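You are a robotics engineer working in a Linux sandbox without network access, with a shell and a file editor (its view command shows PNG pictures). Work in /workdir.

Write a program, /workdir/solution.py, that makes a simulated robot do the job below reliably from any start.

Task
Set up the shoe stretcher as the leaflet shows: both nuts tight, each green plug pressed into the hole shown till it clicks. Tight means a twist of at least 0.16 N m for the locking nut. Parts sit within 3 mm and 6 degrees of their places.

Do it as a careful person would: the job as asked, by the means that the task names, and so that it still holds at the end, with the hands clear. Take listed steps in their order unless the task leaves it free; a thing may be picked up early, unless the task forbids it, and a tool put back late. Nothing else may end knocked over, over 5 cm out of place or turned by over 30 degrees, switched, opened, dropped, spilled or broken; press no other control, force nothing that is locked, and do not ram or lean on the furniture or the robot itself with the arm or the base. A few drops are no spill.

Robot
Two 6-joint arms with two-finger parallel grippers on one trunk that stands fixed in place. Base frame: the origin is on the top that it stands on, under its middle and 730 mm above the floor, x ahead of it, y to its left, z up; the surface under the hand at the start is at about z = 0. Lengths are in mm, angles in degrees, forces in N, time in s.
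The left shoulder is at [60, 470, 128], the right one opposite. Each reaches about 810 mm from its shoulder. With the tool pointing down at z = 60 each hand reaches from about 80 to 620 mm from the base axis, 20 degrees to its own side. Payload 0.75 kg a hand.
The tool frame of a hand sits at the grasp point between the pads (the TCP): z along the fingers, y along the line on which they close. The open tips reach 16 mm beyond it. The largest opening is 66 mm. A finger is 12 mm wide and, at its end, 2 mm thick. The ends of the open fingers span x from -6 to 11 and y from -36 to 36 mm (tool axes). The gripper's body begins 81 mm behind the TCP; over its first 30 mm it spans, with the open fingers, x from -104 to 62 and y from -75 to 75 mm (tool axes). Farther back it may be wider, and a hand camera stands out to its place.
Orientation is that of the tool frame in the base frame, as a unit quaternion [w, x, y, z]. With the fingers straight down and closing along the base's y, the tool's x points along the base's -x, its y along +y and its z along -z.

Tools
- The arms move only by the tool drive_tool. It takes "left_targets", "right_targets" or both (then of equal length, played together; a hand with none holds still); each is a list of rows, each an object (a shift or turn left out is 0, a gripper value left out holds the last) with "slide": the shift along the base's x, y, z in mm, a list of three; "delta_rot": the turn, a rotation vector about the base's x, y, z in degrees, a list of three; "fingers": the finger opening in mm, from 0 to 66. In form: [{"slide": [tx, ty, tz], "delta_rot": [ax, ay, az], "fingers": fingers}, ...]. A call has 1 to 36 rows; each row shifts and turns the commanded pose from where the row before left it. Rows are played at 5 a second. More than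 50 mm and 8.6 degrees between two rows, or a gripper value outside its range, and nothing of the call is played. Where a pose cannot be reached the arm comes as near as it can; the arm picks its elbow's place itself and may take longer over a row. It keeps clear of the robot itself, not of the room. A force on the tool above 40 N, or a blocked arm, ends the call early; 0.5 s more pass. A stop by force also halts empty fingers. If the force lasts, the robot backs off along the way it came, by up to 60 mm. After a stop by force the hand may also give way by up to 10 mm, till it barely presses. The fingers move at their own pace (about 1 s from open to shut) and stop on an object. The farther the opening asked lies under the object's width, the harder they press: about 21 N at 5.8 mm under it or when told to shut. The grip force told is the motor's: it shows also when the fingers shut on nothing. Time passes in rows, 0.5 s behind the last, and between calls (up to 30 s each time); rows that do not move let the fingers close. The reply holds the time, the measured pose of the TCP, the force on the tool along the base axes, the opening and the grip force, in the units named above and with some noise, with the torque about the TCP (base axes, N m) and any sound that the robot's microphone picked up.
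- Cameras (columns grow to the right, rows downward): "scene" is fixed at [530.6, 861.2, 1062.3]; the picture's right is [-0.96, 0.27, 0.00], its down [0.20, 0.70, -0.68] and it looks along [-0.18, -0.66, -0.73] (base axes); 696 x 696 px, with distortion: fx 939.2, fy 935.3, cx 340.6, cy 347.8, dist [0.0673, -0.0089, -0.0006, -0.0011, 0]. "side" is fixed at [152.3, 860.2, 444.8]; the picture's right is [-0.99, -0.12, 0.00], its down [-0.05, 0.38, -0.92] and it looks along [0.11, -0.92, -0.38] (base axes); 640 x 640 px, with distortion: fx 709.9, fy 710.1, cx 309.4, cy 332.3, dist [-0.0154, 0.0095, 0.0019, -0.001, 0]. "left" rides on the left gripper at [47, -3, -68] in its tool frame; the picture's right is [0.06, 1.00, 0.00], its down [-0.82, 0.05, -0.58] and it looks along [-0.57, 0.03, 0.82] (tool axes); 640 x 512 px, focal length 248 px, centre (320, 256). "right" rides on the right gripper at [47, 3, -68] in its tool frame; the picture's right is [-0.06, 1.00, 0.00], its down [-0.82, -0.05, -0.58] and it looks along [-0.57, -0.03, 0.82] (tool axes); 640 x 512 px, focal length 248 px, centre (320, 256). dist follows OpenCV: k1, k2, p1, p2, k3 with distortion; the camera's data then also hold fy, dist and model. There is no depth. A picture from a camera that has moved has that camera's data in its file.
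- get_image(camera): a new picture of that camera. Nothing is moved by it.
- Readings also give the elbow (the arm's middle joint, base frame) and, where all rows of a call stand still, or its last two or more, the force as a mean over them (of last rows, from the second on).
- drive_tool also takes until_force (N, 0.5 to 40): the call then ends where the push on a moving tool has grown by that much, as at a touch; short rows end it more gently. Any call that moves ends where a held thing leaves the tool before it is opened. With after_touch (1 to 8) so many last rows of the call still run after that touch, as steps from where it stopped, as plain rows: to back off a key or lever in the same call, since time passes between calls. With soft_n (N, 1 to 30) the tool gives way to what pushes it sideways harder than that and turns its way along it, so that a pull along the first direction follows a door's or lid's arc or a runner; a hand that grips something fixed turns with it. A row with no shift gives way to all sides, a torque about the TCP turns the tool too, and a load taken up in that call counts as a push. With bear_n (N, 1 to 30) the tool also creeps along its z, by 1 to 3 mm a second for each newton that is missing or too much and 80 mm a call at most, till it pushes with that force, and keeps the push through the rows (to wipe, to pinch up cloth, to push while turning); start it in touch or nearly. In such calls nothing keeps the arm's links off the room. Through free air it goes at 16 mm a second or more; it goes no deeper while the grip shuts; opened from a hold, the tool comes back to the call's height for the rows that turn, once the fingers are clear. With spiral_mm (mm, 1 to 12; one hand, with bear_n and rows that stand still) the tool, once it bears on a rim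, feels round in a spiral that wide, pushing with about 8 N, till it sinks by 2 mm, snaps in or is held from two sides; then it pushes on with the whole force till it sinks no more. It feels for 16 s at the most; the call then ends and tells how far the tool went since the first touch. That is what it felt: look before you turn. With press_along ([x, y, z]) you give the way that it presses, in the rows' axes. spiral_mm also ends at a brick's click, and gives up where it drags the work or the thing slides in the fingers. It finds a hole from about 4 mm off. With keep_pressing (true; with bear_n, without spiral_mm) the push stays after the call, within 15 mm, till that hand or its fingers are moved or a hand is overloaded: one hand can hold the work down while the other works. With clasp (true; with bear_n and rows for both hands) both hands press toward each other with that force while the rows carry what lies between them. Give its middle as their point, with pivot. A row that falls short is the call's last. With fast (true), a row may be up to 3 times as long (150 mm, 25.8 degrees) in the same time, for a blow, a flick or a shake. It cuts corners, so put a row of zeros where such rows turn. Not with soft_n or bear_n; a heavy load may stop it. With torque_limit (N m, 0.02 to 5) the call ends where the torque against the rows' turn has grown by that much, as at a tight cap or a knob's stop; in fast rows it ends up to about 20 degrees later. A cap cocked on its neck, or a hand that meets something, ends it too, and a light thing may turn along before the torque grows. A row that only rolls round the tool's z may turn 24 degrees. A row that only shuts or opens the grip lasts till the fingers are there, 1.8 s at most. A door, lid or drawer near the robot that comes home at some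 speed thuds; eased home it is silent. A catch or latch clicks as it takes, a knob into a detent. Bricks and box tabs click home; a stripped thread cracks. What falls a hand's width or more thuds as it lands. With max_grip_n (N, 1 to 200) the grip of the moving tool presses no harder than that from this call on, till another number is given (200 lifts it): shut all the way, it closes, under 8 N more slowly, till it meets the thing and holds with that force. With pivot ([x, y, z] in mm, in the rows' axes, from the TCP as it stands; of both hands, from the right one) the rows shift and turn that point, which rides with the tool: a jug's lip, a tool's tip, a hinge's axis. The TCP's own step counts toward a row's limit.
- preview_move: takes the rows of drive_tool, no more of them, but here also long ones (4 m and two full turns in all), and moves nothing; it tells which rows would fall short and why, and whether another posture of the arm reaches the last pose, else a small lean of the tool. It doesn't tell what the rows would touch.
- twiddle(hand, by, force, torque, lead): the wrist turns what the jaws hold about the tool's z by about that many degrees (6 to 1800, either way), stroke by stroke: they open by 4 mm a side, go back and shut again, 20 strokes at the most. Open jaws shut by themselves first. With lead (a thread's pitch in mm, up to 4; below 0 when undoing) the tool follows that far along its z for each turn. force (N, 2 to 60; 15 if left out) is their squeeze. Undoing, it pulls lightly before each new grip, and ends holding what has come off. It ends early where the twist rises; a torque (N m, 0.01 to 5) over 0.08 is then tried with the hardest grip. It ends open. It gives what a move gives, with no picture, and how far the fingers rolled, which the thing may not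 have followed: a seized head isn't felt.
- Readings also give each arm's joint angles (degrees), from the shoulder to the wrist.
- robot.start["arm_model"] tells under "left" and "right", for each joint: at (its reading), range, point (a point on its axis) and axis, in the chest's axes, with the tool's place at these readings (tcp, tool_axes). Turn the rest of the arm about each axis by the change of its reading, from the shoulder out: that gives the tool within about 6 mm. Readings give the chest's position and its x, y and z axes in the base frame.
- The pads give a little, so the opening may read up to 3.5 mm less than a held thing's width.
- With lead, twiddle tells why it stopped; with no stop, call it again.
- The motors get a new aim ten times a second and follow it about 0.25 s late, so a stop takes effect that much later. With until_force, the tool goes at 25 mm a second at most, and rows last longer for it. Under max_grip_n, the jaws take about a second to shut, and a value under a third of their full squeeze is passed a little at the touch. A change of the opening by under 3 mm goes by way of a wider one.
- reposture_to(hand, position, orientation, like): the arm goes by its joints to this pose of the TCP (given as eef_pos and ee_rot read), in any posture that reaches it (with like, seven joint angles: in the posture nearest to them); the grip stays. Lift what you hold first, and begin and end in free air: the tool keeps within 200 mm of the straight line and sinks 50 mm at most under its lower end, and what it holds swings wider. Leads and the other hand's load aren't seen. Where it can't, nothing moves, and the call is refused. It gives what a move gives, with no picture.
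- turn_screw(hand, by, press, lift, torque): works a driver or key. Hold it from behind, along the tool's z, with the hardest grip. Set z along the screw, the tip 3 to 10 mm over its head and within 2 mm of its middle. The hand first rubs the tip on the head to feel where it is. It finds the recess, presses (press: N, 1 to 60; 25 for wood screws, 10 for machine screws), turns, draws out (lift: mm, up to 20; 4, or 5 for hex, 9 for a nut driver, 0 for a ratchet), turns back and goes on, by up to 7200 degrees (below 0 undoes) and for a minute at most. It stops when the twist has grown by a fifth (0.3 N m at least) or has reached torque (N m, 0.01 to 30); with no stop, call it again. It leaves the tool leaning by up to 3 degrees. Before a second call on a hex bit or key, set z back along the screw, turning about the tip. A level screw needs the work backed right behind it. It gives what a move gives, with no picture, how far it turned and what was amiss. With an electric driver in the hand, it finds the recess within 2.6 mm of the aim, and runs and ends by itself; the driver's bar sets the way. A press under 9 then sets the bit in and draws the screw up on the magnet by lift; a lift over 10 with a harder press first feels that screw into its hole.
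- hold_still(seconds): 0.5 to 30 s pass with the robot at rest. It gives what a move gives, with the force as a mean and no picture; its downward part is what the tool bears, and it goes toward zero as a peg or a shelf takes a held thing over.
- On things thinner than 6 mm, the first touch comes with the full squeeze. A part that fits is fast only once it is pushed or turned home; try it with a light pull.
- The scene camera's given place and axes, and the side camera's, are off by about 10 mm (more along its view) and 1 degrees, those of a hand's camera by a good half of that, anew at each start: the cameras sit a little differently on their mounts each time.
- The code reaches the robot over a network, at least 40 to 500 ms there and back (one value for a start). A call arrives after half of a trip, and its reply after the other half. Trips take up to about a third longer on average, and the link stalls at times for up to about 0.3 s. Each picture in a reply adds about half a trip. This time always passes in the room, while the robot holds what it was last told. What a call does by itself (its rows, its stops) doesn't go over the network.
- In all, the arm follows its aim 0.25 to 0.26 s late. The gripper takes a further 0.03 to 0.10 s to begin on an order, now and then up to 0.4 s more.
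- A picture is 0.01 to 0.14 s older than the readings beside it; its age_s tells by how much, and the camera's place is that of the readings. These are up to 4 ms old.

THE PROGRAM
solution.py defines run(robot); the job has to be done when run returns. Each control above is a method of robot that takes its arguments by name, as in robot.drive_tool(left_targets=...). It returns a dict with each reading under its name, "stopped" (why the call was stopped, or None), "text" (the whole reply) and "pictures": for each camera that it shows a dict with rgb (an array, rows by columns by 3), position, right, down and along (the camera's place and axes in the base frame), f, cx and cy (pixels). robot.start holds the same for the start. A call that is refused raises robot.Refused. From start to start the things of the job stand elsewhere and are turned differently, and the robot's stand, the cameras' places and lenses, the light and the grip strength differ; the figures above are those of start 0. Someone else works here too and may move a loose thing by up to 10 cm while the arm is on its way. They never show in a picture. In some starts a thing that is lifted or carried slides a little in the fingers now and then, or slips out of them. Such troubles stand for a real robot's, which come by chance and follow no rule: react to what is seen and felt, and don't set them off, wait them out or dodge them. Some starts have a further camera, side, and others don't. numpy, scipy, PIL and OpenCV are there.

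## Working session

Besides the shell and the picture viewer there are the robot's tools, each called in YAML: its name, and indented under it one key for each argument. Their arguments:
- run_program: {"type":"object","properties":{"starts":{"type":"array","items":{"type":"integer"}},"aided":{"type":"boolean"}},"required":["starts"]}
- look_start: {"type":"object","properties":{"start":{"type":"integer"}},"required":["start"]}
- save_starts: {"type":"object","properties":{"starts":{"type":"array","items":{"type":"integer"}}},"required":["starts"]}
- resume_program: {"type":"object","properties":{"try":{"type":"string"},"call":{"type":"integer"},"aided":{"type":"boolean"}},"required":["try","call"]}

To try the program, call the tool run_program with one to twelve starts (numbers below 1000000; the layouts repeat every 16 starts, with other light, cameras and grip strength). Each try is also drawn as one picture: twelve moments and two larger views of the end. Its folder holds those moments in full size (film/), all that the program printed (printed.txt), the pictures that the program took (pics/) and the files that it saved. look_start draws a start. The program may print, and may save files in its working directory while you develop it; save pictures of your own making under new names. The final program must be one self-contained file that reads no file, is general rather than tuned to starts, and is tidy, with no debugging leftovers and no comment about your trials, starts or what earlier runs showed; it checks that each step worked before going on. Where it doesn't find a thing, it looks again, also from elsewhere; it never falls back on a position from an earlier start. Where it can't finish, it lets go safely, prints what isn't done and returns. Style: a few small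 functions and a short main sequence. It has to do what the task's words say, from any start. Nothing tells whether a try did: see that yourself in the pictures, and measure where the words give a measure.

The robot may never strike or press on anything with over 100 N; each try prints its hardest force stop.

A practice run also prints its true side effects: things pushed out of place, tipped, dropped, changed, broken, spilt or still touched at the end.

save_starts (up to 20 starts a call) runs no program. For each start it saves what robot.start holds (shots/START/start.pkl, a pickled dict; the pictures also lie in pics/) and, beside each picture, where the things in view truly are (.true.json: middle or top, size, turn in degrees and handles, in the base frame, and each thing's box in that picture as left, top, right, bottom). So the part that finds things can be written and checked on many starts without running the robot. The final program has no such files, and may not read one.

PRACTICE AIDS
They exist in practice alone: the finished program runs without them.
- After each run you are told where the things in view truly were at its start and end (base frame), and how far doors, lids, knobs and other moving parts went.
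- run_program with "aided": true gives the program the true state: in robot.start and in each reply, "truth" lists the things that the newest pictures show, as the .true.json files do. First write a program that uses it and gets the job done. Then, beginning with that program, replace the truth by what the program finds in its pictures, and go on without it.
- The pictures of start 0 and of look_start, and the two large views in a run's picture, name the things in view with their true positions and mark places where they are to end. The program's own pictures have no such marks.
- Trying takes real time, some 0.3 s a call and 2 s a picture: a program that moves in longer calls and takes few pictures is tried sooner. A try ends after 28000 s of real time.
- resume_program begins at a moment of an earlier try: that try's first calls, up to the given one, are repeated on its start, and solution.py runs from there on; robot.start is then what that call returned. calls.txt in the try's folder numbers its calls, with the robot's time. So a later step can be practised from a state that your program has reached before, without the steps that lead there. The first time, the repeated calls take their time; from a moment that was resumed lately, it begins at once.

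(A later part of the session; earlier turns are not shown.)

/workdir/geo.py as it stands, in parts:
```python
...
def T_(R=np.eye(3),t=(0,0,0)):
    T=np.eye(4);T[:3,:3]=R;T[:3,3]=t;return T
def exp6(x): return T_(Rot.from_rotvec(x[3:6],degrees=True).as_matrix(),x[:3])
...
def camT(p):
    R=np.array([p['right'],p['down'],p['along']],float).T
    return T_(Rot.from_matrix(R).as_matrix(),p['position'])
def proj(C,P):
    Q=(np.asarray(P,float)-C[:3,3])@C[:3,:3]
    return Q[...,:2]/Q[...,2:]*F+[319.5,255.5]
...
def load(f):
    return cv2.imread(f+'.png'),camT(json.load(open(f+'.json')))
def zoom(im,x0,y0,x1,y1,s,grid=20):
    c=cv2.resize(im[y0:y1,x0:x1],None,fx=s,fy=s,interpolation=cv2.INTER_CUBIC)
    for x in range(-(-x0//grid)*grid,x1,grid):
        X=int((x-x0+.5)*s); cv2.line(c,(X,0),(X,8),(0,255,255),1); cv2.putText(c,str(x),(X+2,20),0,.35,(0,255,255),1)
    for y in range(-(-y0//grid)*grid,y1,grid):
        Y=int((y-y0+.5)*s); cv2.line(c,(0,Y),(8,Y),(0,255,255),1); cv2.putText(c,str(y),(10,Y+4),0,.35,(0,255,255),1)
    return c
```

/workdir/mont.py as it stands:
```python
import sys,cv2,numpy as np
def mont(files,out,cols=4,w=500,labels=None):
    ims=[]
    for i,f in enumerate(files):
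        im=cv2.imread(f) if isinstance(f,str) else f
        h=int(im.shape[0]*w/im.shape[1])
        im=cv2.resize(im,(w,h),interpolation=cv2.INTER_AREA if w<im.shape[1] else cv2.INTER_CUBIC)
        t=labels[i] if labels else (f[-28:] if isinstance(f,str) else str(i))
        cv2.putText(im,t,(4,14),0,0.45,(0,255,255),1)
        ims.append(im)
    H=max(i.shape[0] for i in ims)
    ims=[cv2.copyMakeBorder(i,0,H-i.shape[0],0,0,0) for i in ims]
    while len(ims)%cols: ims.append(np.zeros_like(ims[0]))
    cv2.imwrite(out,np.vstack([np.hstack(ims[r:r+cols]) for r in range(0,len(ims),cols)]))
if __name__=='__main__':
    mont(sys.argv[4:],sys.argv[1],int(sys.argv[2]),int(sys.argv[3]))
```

View /workdir/tmp/a.png

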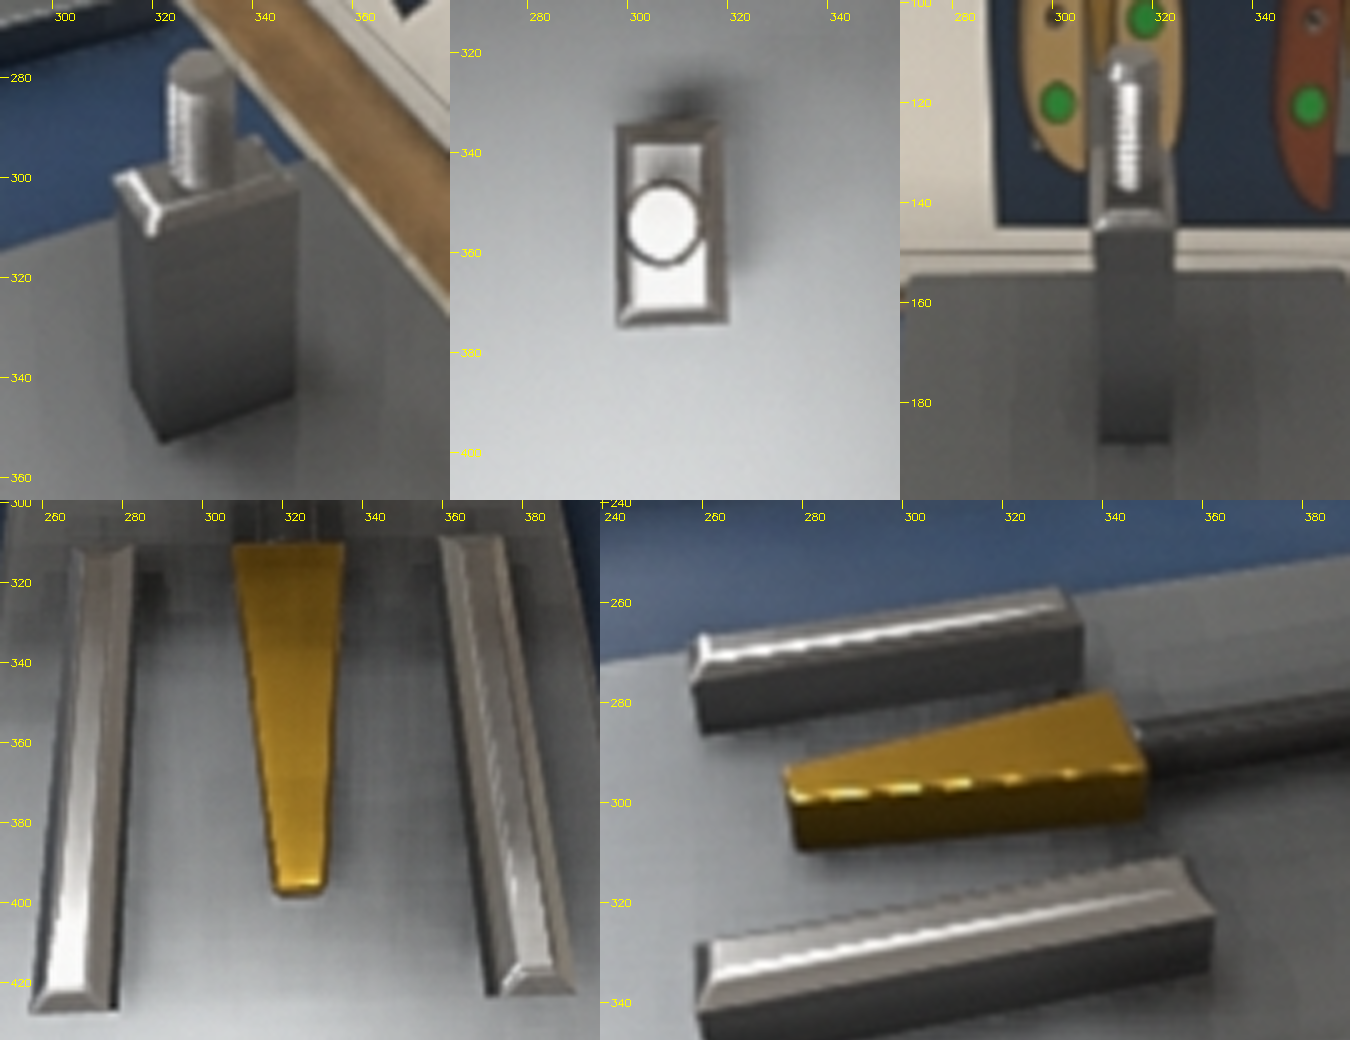

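```bash
cd /workdir; cat > ba.py <<'E'
"""dev: bundle adjustment of parametrised convex shapes on image edges"""
from geo import *
def box(x0,x1,y0,y1,z0,z1,c=0):
    P=[(x,y,z) for x in (x0,x1) for y in (y0,y1) for z in (z0,z1-c)]
    if c: P+=[(x,y,z1) for x in (x0+c,x1-c) for y in (y0+c,y1-c)]
    return np.array(P,float)
def lathe(prof,n=20,ph=0):
    a=np.arange(n)*2*np.pi/n+ph
    return np.vstack([np.c_[r*np.cos(a),r*np.sin(a),np.full(n,z)] for r,z in prof])
def hull_edges(V):
    h=ConvexHull(V);i,k=np.nonzero(h.neighbors>np.arange(len(h.neighbors))[:,None]);j=h.neighbors[i,k]
    a,b=h.simplices[i,(k+1)%3],h.simplices[i,(k+2)%3];n1,n2=h.equations[i,:3],h.equations[j,:3]
    keep=(n1*n2).sum(1)<.99999
    return a[keep],b[keep],n1[keep],n2[keep],np.unique(h.equations.round(5),axis=0)
def hidden(planes,eye,P,eps=.3):
    d0=planes[:,:3]@eye+planes[:,3]+eps; d1=P@planes[:,:3].T+planes[:,3]+eps
    with np.errstate(all='ignore'): t=d0/(d0-d1)
    enter=np.where(d0>0,np.where(d1<0,t,9),0).max(1); leave=np.where((d0<=0)&(d1>0),t,1).min(1)
    return enter<leave
def samples(pieces,C,spacing=3,crease=50,size=(640,512)):
    """pieces: list of (V,kind); kind 'solid','sil','occ', or ('line',normal,closed). returns a,b,t into stacked V"""
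    eye=C[:3,3];A=[];B=[];S=[];PL=[];off=0;ID=[]
    for pi,(V,kind) in enumerate(pieces):
        if isinstance(kind,str):
            a,b,n1,n2,pl=hull_edges(V)
            if kind!='free': PL.append(pl)
            f1=((eye-V[a])*n1).sum(1)>0;f2=((eye-V[a])*n2).sum(1)>0
            k=(f1!=f2)|(f1&f2&((n1*n2).sum(1)<np.cos(np.radians(crease)))&(kind=='solid'))
            if kind=='occ': k[:]=False
            a,b=a[k],b[k];s=np.zeros(len(a),bool)
        else:
            a=np.arange(len(V) if kind[2] else len(V)-1);b=(a+1)%len(V);k=(eye-V[a])@np.array(kind[1])>0;a,b=a[k],b[k];s=np.ones(len(a),bool)
        A.append(a+off);B.append(b+off);S.append(s);ID.append(np.full(len(a),pi));off+=len(V)
    V=np.vstack([p[0] for p in pieces]);A=np.concatenate(A);B=np.concatenate(B);S=np.concatenate(S);ID=np.concatenate(ID)
    dist=np.maximum(np.linalg.norm((V[A]+V[B])/2-eye,axis=1),60)
    L=np.linalg.norm(np.cross(V[B]-V[A],(V[A]+V[B])/2-eye),axis=1)/dist**2*F/spacing
    cum=np.cumsum(L);s=np.arange(.5,cum[-1]);e=np.searchsorted(cum,s);t=1-(cum[e]-s)/L[e]
    a,b,line,ID=A[e],B[e],S[e],ID[e];P=V[a]+t[:,None]*(V[b]-V[a])
    uv=proj(C,P);ok=(((P-eye)@C[:3,2])>20)&(uv>6).all(1)&(uv<np.array(size)-6).all(1)
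    for pl in PL: ok&=line|~hidden(pl,eye,P)
    return a[ok],b[ok],t[ok],ID[ok]
W=np.array([[.33,.33,.33],[1.2,-1.2,0],[.5,.5,-1]],'f4')
def search(im,uv,n,reach,thr=2.0):
    o=np.arange(-reach-1,reach+1.01,.5);tn=n[:,::-1]*[1,-1]
    pr=0
    for k in (-1,0,1):
        X=(uv[:,None]+k*tn[:,None]+o[:,None]*n[:,None]).astype('f4')
        pr=pr+cv2.remap(im,X[...,0],X[...,1],cv2.INTER_LINEAR)/3
    g=np.linalg.norm((pr[:,2:]-pr[:,:-2])@W.T,axis=2);g[:,1:-1]=(g[:,:-2]+2*g[:,1:-1]+g[:,2:])/4
    c=g[:,1:-1];pk=(c>g[:,:-2])&(c>=g[:,2:]);sc=pk*np.sqrt(c)*np.exp(-.5*(o[2:-2]/reach*1.5)**2)
    i=sc.argmax(1);r=np.arange(len(i));l,m,h=g[r,i],g[r,i+1],g[r,i+2]
    return o[i+2]+.25*(l-h)/np.minimum(l-2*m+h,-1e-6),(m>thr)&pk[r,i],pr
def fmask(im):
    d=(cv2.GaussianBlur(im,(0,0),1).max(2)<62).astype('u1');d=cv2.morphologyEx(d,cv2.MORPH_OPEN,np.ones((7,7)))
    n,l,st,_=cv2.connectedComponentsWithStats(d);return cv2.dilate(np.isin(l,1+np.nonzero(st[1:,4]>6000)[0]).astype('u1'),np.ones((13,13)))>0
def measure(im,mask,pieces,C,reach,spacing=3):
    a,b,t,ID=samples(pieces,C,spacing);V=np.vstack([p[0] for p in pieces]);P=V[a]+t[:,None]*(V[b]-V[a]);uv=proj(C,P)
    d=proj(C,P+(V[b]-V[a])*1e-3)-uv;n=d[:,::-1]*[1,-1];n/=np.linalg.norm(n,axis=1,keepdims=True)+1e-12
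    o,ok,_=search(im.astype('f4'),uv,n,reach)
    if mask is not None: ok&=~mask[uv[:,1].astype(int),uv[:,0].astype(int)]
    return dict(a=a[ok],b=b[ok],t=t[ok],q=(uv+o[:,None]*n)[ok],n=n[ok],id=ID[ok])
def resid(m,V,C): return ((proj(C,V[m['a']]+m['t'][:,None]*(V[m['b']]-V[m['a']]))-m['q'])*m['n']).sum(1)
def adjust(model,par,free,views,reaches=(4,3,2,2),prior=5,posefree=True,pose_sig=None,verbose=True,spacing=3):
    """views: list of dict(im,mask,C[,arg]); model(par,view)->pieces"""
    p0=dict(par)
    for v in views: v.setdefault('C0',v['C'].copy())
    for reach in reaches:
        M=[measure(v['im'],v['mask'],model(par,v),v['C'],reach,spacing) for v in views]
        for it in range(3):
            nf=len(free);N=nf+6*len(views);H=np.zeros((N,N));g=np.zeros(N);rs=[]
            for i,(v,m) in enumerate(zip(views,M)):
                st=lambda p:np.vstack([q[0] for q in model(p,v)]);V=st(par);r=resid(m,V,v['C']);rs.append(r)
                J=[(resid(m,st({**par,k:par[k]+.01}),v['C'])-r)/.01 for k in free]+[(resid(m,V,v['C']@exp6(e*.01))-r)/.01 for e in np.eye(6)]
                J=np.array(J).T;w=1/(1+(r/(reach/4))**2);ix=np.r_[:nf,nf+6*i:nf+6*i+6]
                H[np.ix_(ix,ix)]+=J.T@(J*w[:,None]);g[ix]-=J.T@(w*r)
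                sg=np.array(v.get('sig',pose_sig if pose_sig is not None else [30]*3+[10]*3),float);D=np.linalg.inv(v['C0'])@v['C'];e=np.r_[D[:3,3],Rot.from_matrix(D[:3,:3]).as_rotvec(degrees=True)]
                H[ix[nf:],ix[nf:]]+=1/sg**2;g[ix[nf:]]-=e/sg**2
            for i,k in enumerate(free): H[i,i]+=1/prior**2;g[i]-=(par[k]-p0[k])/prior**2
            x=np.linalg.solve(H,g)
            for i,k in enumerate(free): par[k]+=x[i]
            for i,v in enumerate(views): v['C']=v['C']@exp6(x[nf+6*i:][:6])
    for v,r in zip(views,rs): v['med']=np.median(abs(r)) if len(r) else 9;v['n']=len(r)
    if verbose: print({k:round(float(par[k]),1) for k in free},'med',np.round([v['med'] for v in views],2))
    return par
def overlay(v,pieces,s=3,pad=15,crop=True,flip=True):
    a,b,t,ID=samples(pieces,v['C'],2);V=np.vstack([p[0] for p in pieces]);uv=proj(v['C'],V[a]+t[:,None]*(V[b]-V[a]))
    x0,y0=np.maximum(uv.min(0)-pad,0).astype(int) if crop else (0,0);x1,y1=(uv.max(0)+pad).astype(int) if crop else (640,512)
    if s<0: s=-s/max(x1-x0,y1-y0)
    c=cv2.resize(v['im'][y0:y1,x0:x1],None,fx=s,fy=s,interpolation=cv2.INTER_CUBIC)
    for p in (uv-[x0,y0]+.5)*s-.5: cv2.circle(c,tuple(np.round(p*8).astype(int)),6,(255,0,255),-1,cv2.LINE_AA,3)
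    return c[::-1,::-1].copy() if flip else c
def bed(p,v=None):
    g=type('g',(),p);L=[(box(-140,140,-135,135,12,g.bz,.6),'solid')]
    for s in (1,-1):
        y=s*g.sy
        L+=[(box(g.px0,g.px1,y-g.pw,y+g.pw,g.bz,g.pz),'solid'),(box(g.sx-g.ql,g.sx+g.ql,y-g.qw,y+g.qw,g.pz,g.qz,2),'solid'),(lathe([(g.sr,g.qz),(g.sr,g.sz-1),(g.sr-1,g.sz)])+[g.sx,y,0],'sil')]
        L+=[(box(g.rx0,g.rx1,y+k*g.ry-g.rw,y+k*g.ry+g.rw,g.pz,g.rz,2),'sil') for k in (1,-1)]
        L+=[(np.array([(x,y+k*w,z) for x,w in ((g.wx0,g.ww0),(g.wx1,g.ww1)) for k in (1,-1) for z in (g.pz,g.wz)]),'solid')]
        L+=[(lathe([(g.rodr,g.wx1),(g.rodr,g.rodx)])[:,[2,0,1]]+[0,y,g.rodz],'sil')]
    return L
E
cat > t2.py <<'E'
from ba import *
from mont import mont
cams=pickle.load(open('tmp/cams.pkl','rb'))
views=[]
for k,C in cams.items():
    im=load('runs/004_start0/pics/'+k)[0];views.append(dict(im=im,mask=fmask(im),C=C))
D=np.linalg.inv(T_(t=[-350,55,0])@load('runs/004_start0/pics/006_right')[1])@cams['006_right']
for k in ('008_right','012_right'):
    im,C=load('runs/004_start0/pics/'+k);views.append(dict(im=im,mask=fmask(im),C=T_(t=[-350,55,0])@C@D))
par={'sy': 73, 'pw': 40, 'px0': -101, 'px1': 134, 'pz': 40, 'bz': 28, 'wx0': -61, 'wx1': -21, 'ww0': 3.0, 'ww1': 7, 'wz': 49, 'ry': 24, 'rx0': -71, 'rx1': -21, 'rz': 49, 'sx': 95, 'sz': 94, 'qz': 76.0, 'rodx': 50, 'rodz': 45,'ql':10,'qw':5.5,'sr':4,'rw':4,'rodr':4}
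adjust(bed,par,[],views,(10,7,5,3))
adjust(bed,par,list(par),views,(3,2,2,1.5))
mont([overlay(v,bed(par),2,crop=False)[500:] for v in views[1:5]],'tmp/a.png',2,1000)
E
python3 t2.py
```

```text
{} med [0.46 0.51 0.55 0.54 0.7  0.4  0.48 0.41 0.33]
{'sy': 72.7, 'pw': 39.8, 'px0': -99.6, 'px1': 133.4, 'pz': 41.1, 'bz': 29.5, 'wx0': -60.1, 'wx1': -20.8, 'ww0': 2.6, 'ww1': 7.1, 'wz': 50.2, 'ry': 24.2, 'rx0': -70.6, 'rx1': -20.1, 'rz': 48.8, 'sx': 95.8, 'sz': 95.9, 'qz': 77.2, 'rodx': 50.2, 'rodz': 46.2, 'ql': 10.1, 'qw': 5.8, 'sr': 3.9, 'rw': 3.8, 'rodr': 3.8} med [0.25 0.25 0.23 0.26 0.4  0.21 0.25 0.24 0.2 ]
```

View /workdir/tmp/a.png

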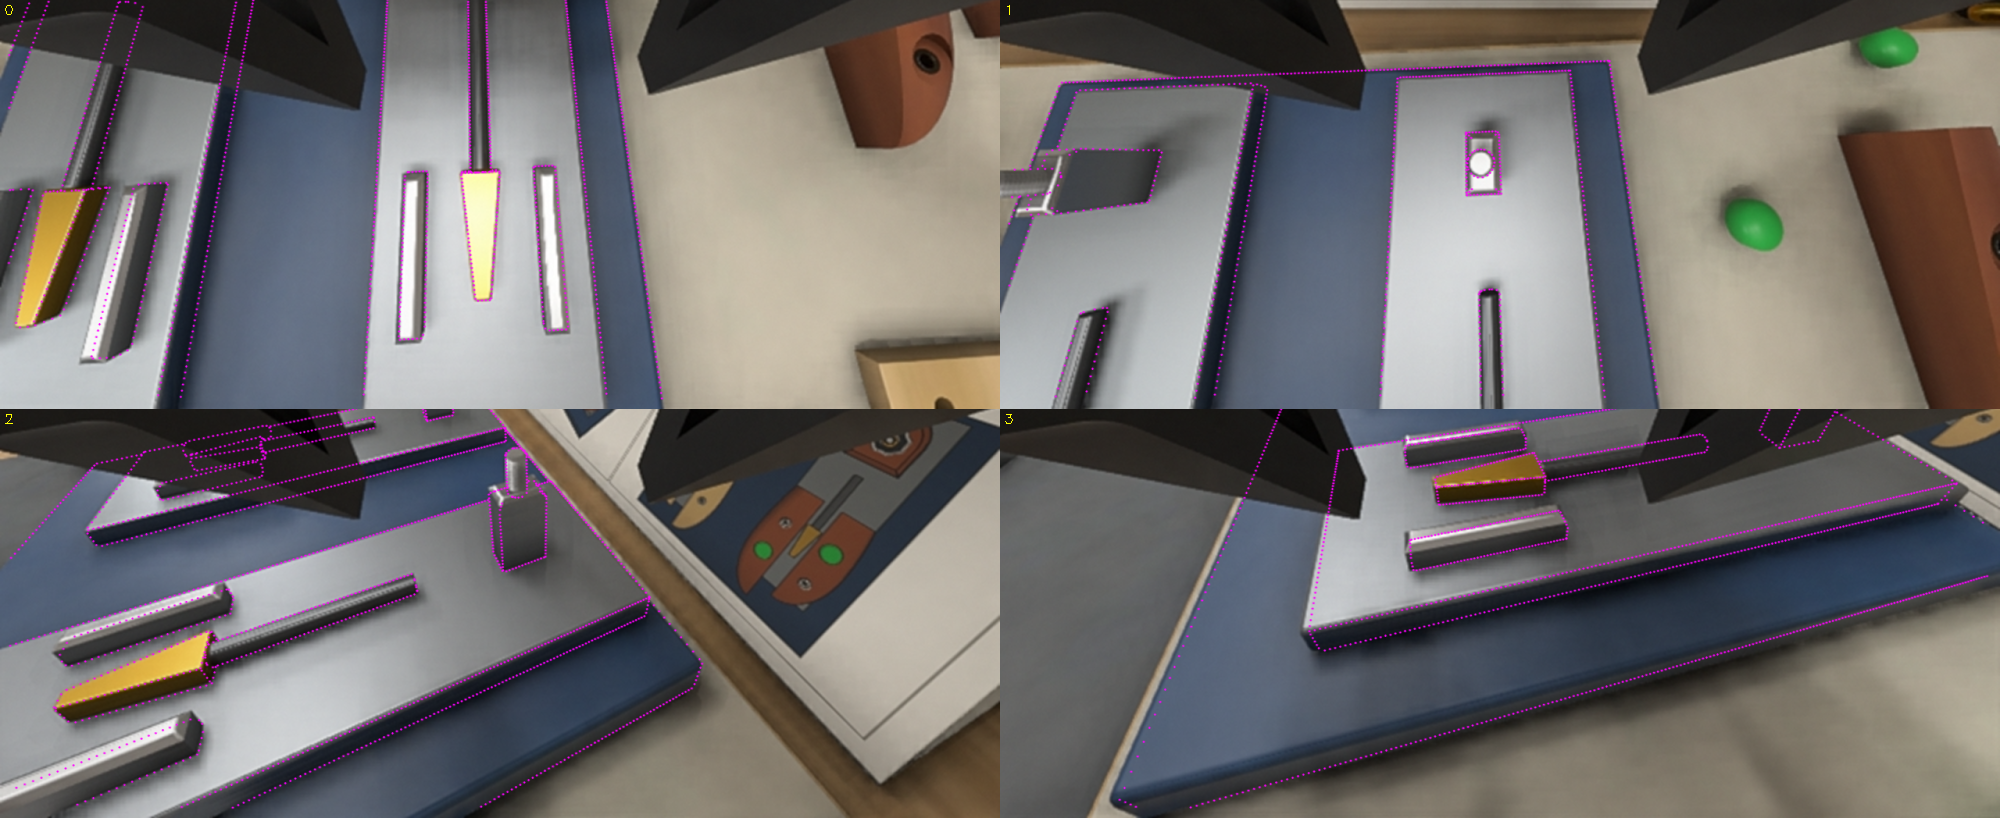

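```bash
cd /workdir; cat > t3.py <<'E'
from geo import *
from mont import mont
ims=[];lab=[]
for s in (1,2):
    L=pickle.load(open(f'runs/005_start{s}/log.pkl','rb'))
    for n,k,r in L:
        if r.get('tag')=='fingers' and k['camera']==('left' if s==2 else 'right'):
            ims.append((255*(r['pic']['rgb'][...,::-1]/255)**.6).astype('u1'));lab.append(str(r['reading'][k['camera']+'_opening']))
mont(ims,'tmp/a.png',4,480,lab)
E
python3 t3.py
```

```text
(no output)
```

View /workdir/tmp/a.png

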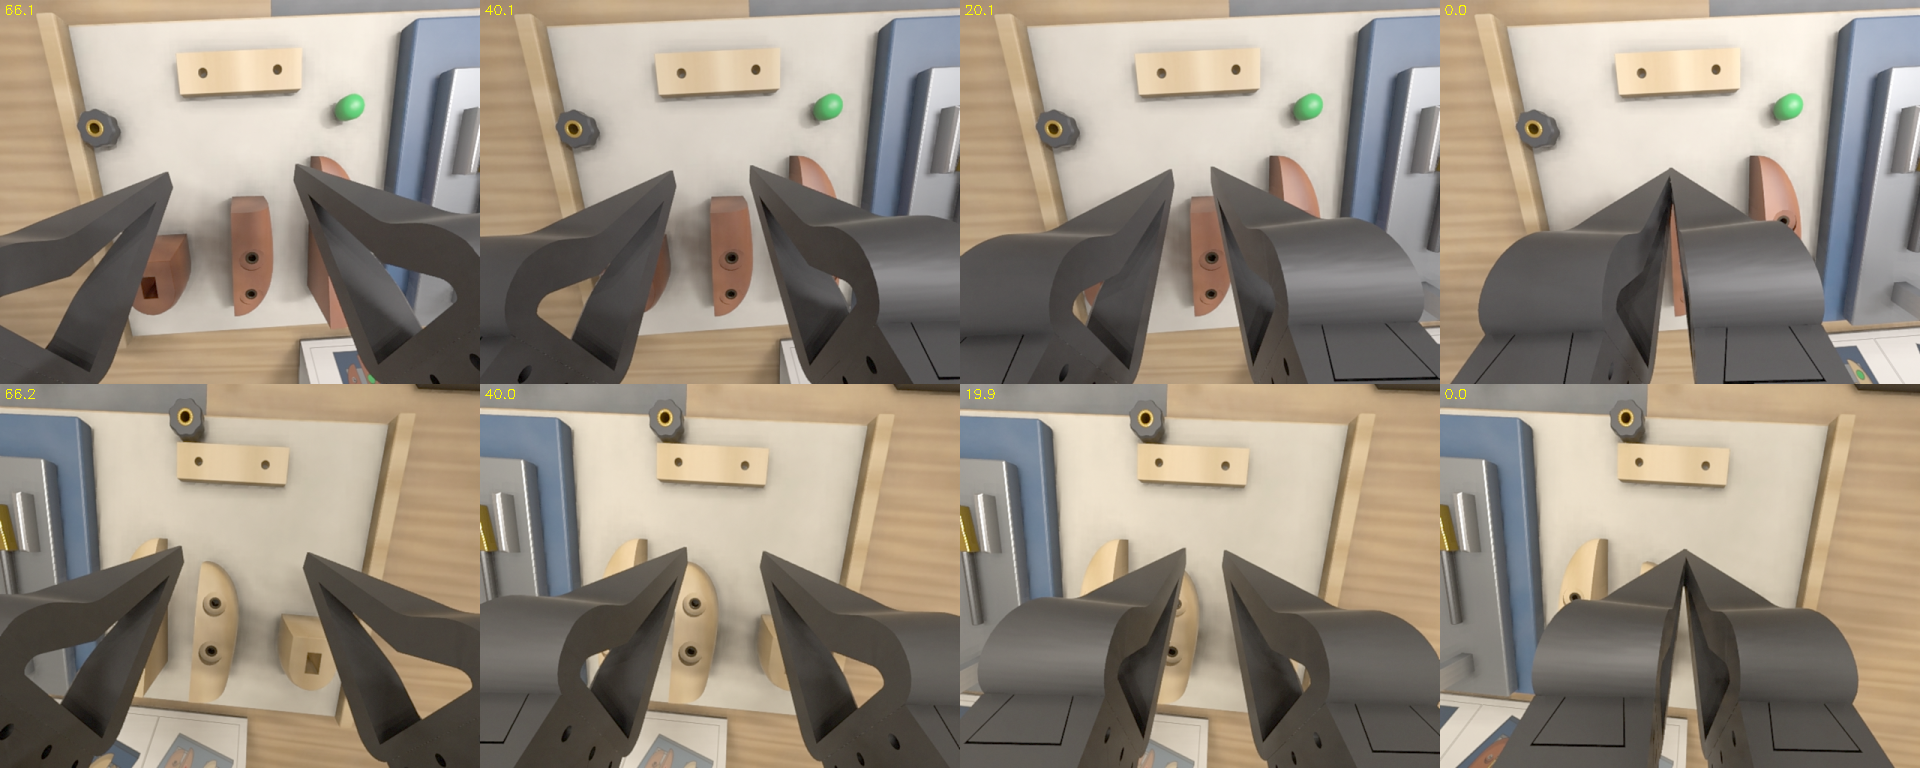

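```bash
cd /workdir; cat > t3.py <<'E'
from geo import *
from mont import mont
L=pickle.load(open(f'runs/005_start1/log.pkl','rb'))
ims=[]
for n,k,r in L:
    if r.get('tag')=='fingers' and k['camera']=='right':
        ims.append((255*(r['pic']['rgb'][...,::-1]/255)**.55).astype('u1'))
cv2.imwrite('tmp/a.png',np.hstack([zoom(ims[1],200,210,420,400,4),zoom(ims[3],220,210,400,400,4)]))
def toolT(r,h):
    q=r[h+'_ee_rot'];return T_(Rot.from_quat([*q[1:],q[0]]).as_matrix(),r[h+'_eef_pos'])
for h in ('left','right'):
    X=[np.linalg.inv(toolT(r['reading'],h))@camT(r['pic']) for n,k,r in L if 'tag' in r and k['camera']==h]
    print(h,np.median([x[:3,3] for x in X],0),np.array2string(Rot.from_matrix([x[:3,:3] for x in X]).mean().as_matrix(),precision=4))
E
python3 t3.py
```

```text
left [ 46.74  -3.07 -68.13] [[ 0.0599 -0.8159 -0.5751]
 [ 0.9982  0.0497  0.0336]
 [ 0.0012 -0.5761  0.8174]]
right [ 47.23   3.25 -68.32] [[-0.0597 -0.8162 -0.5746]
 [ 0.9982 -0.0479 -0.0357]
 [ 0.0016 -0.5757  0.8177]]
```

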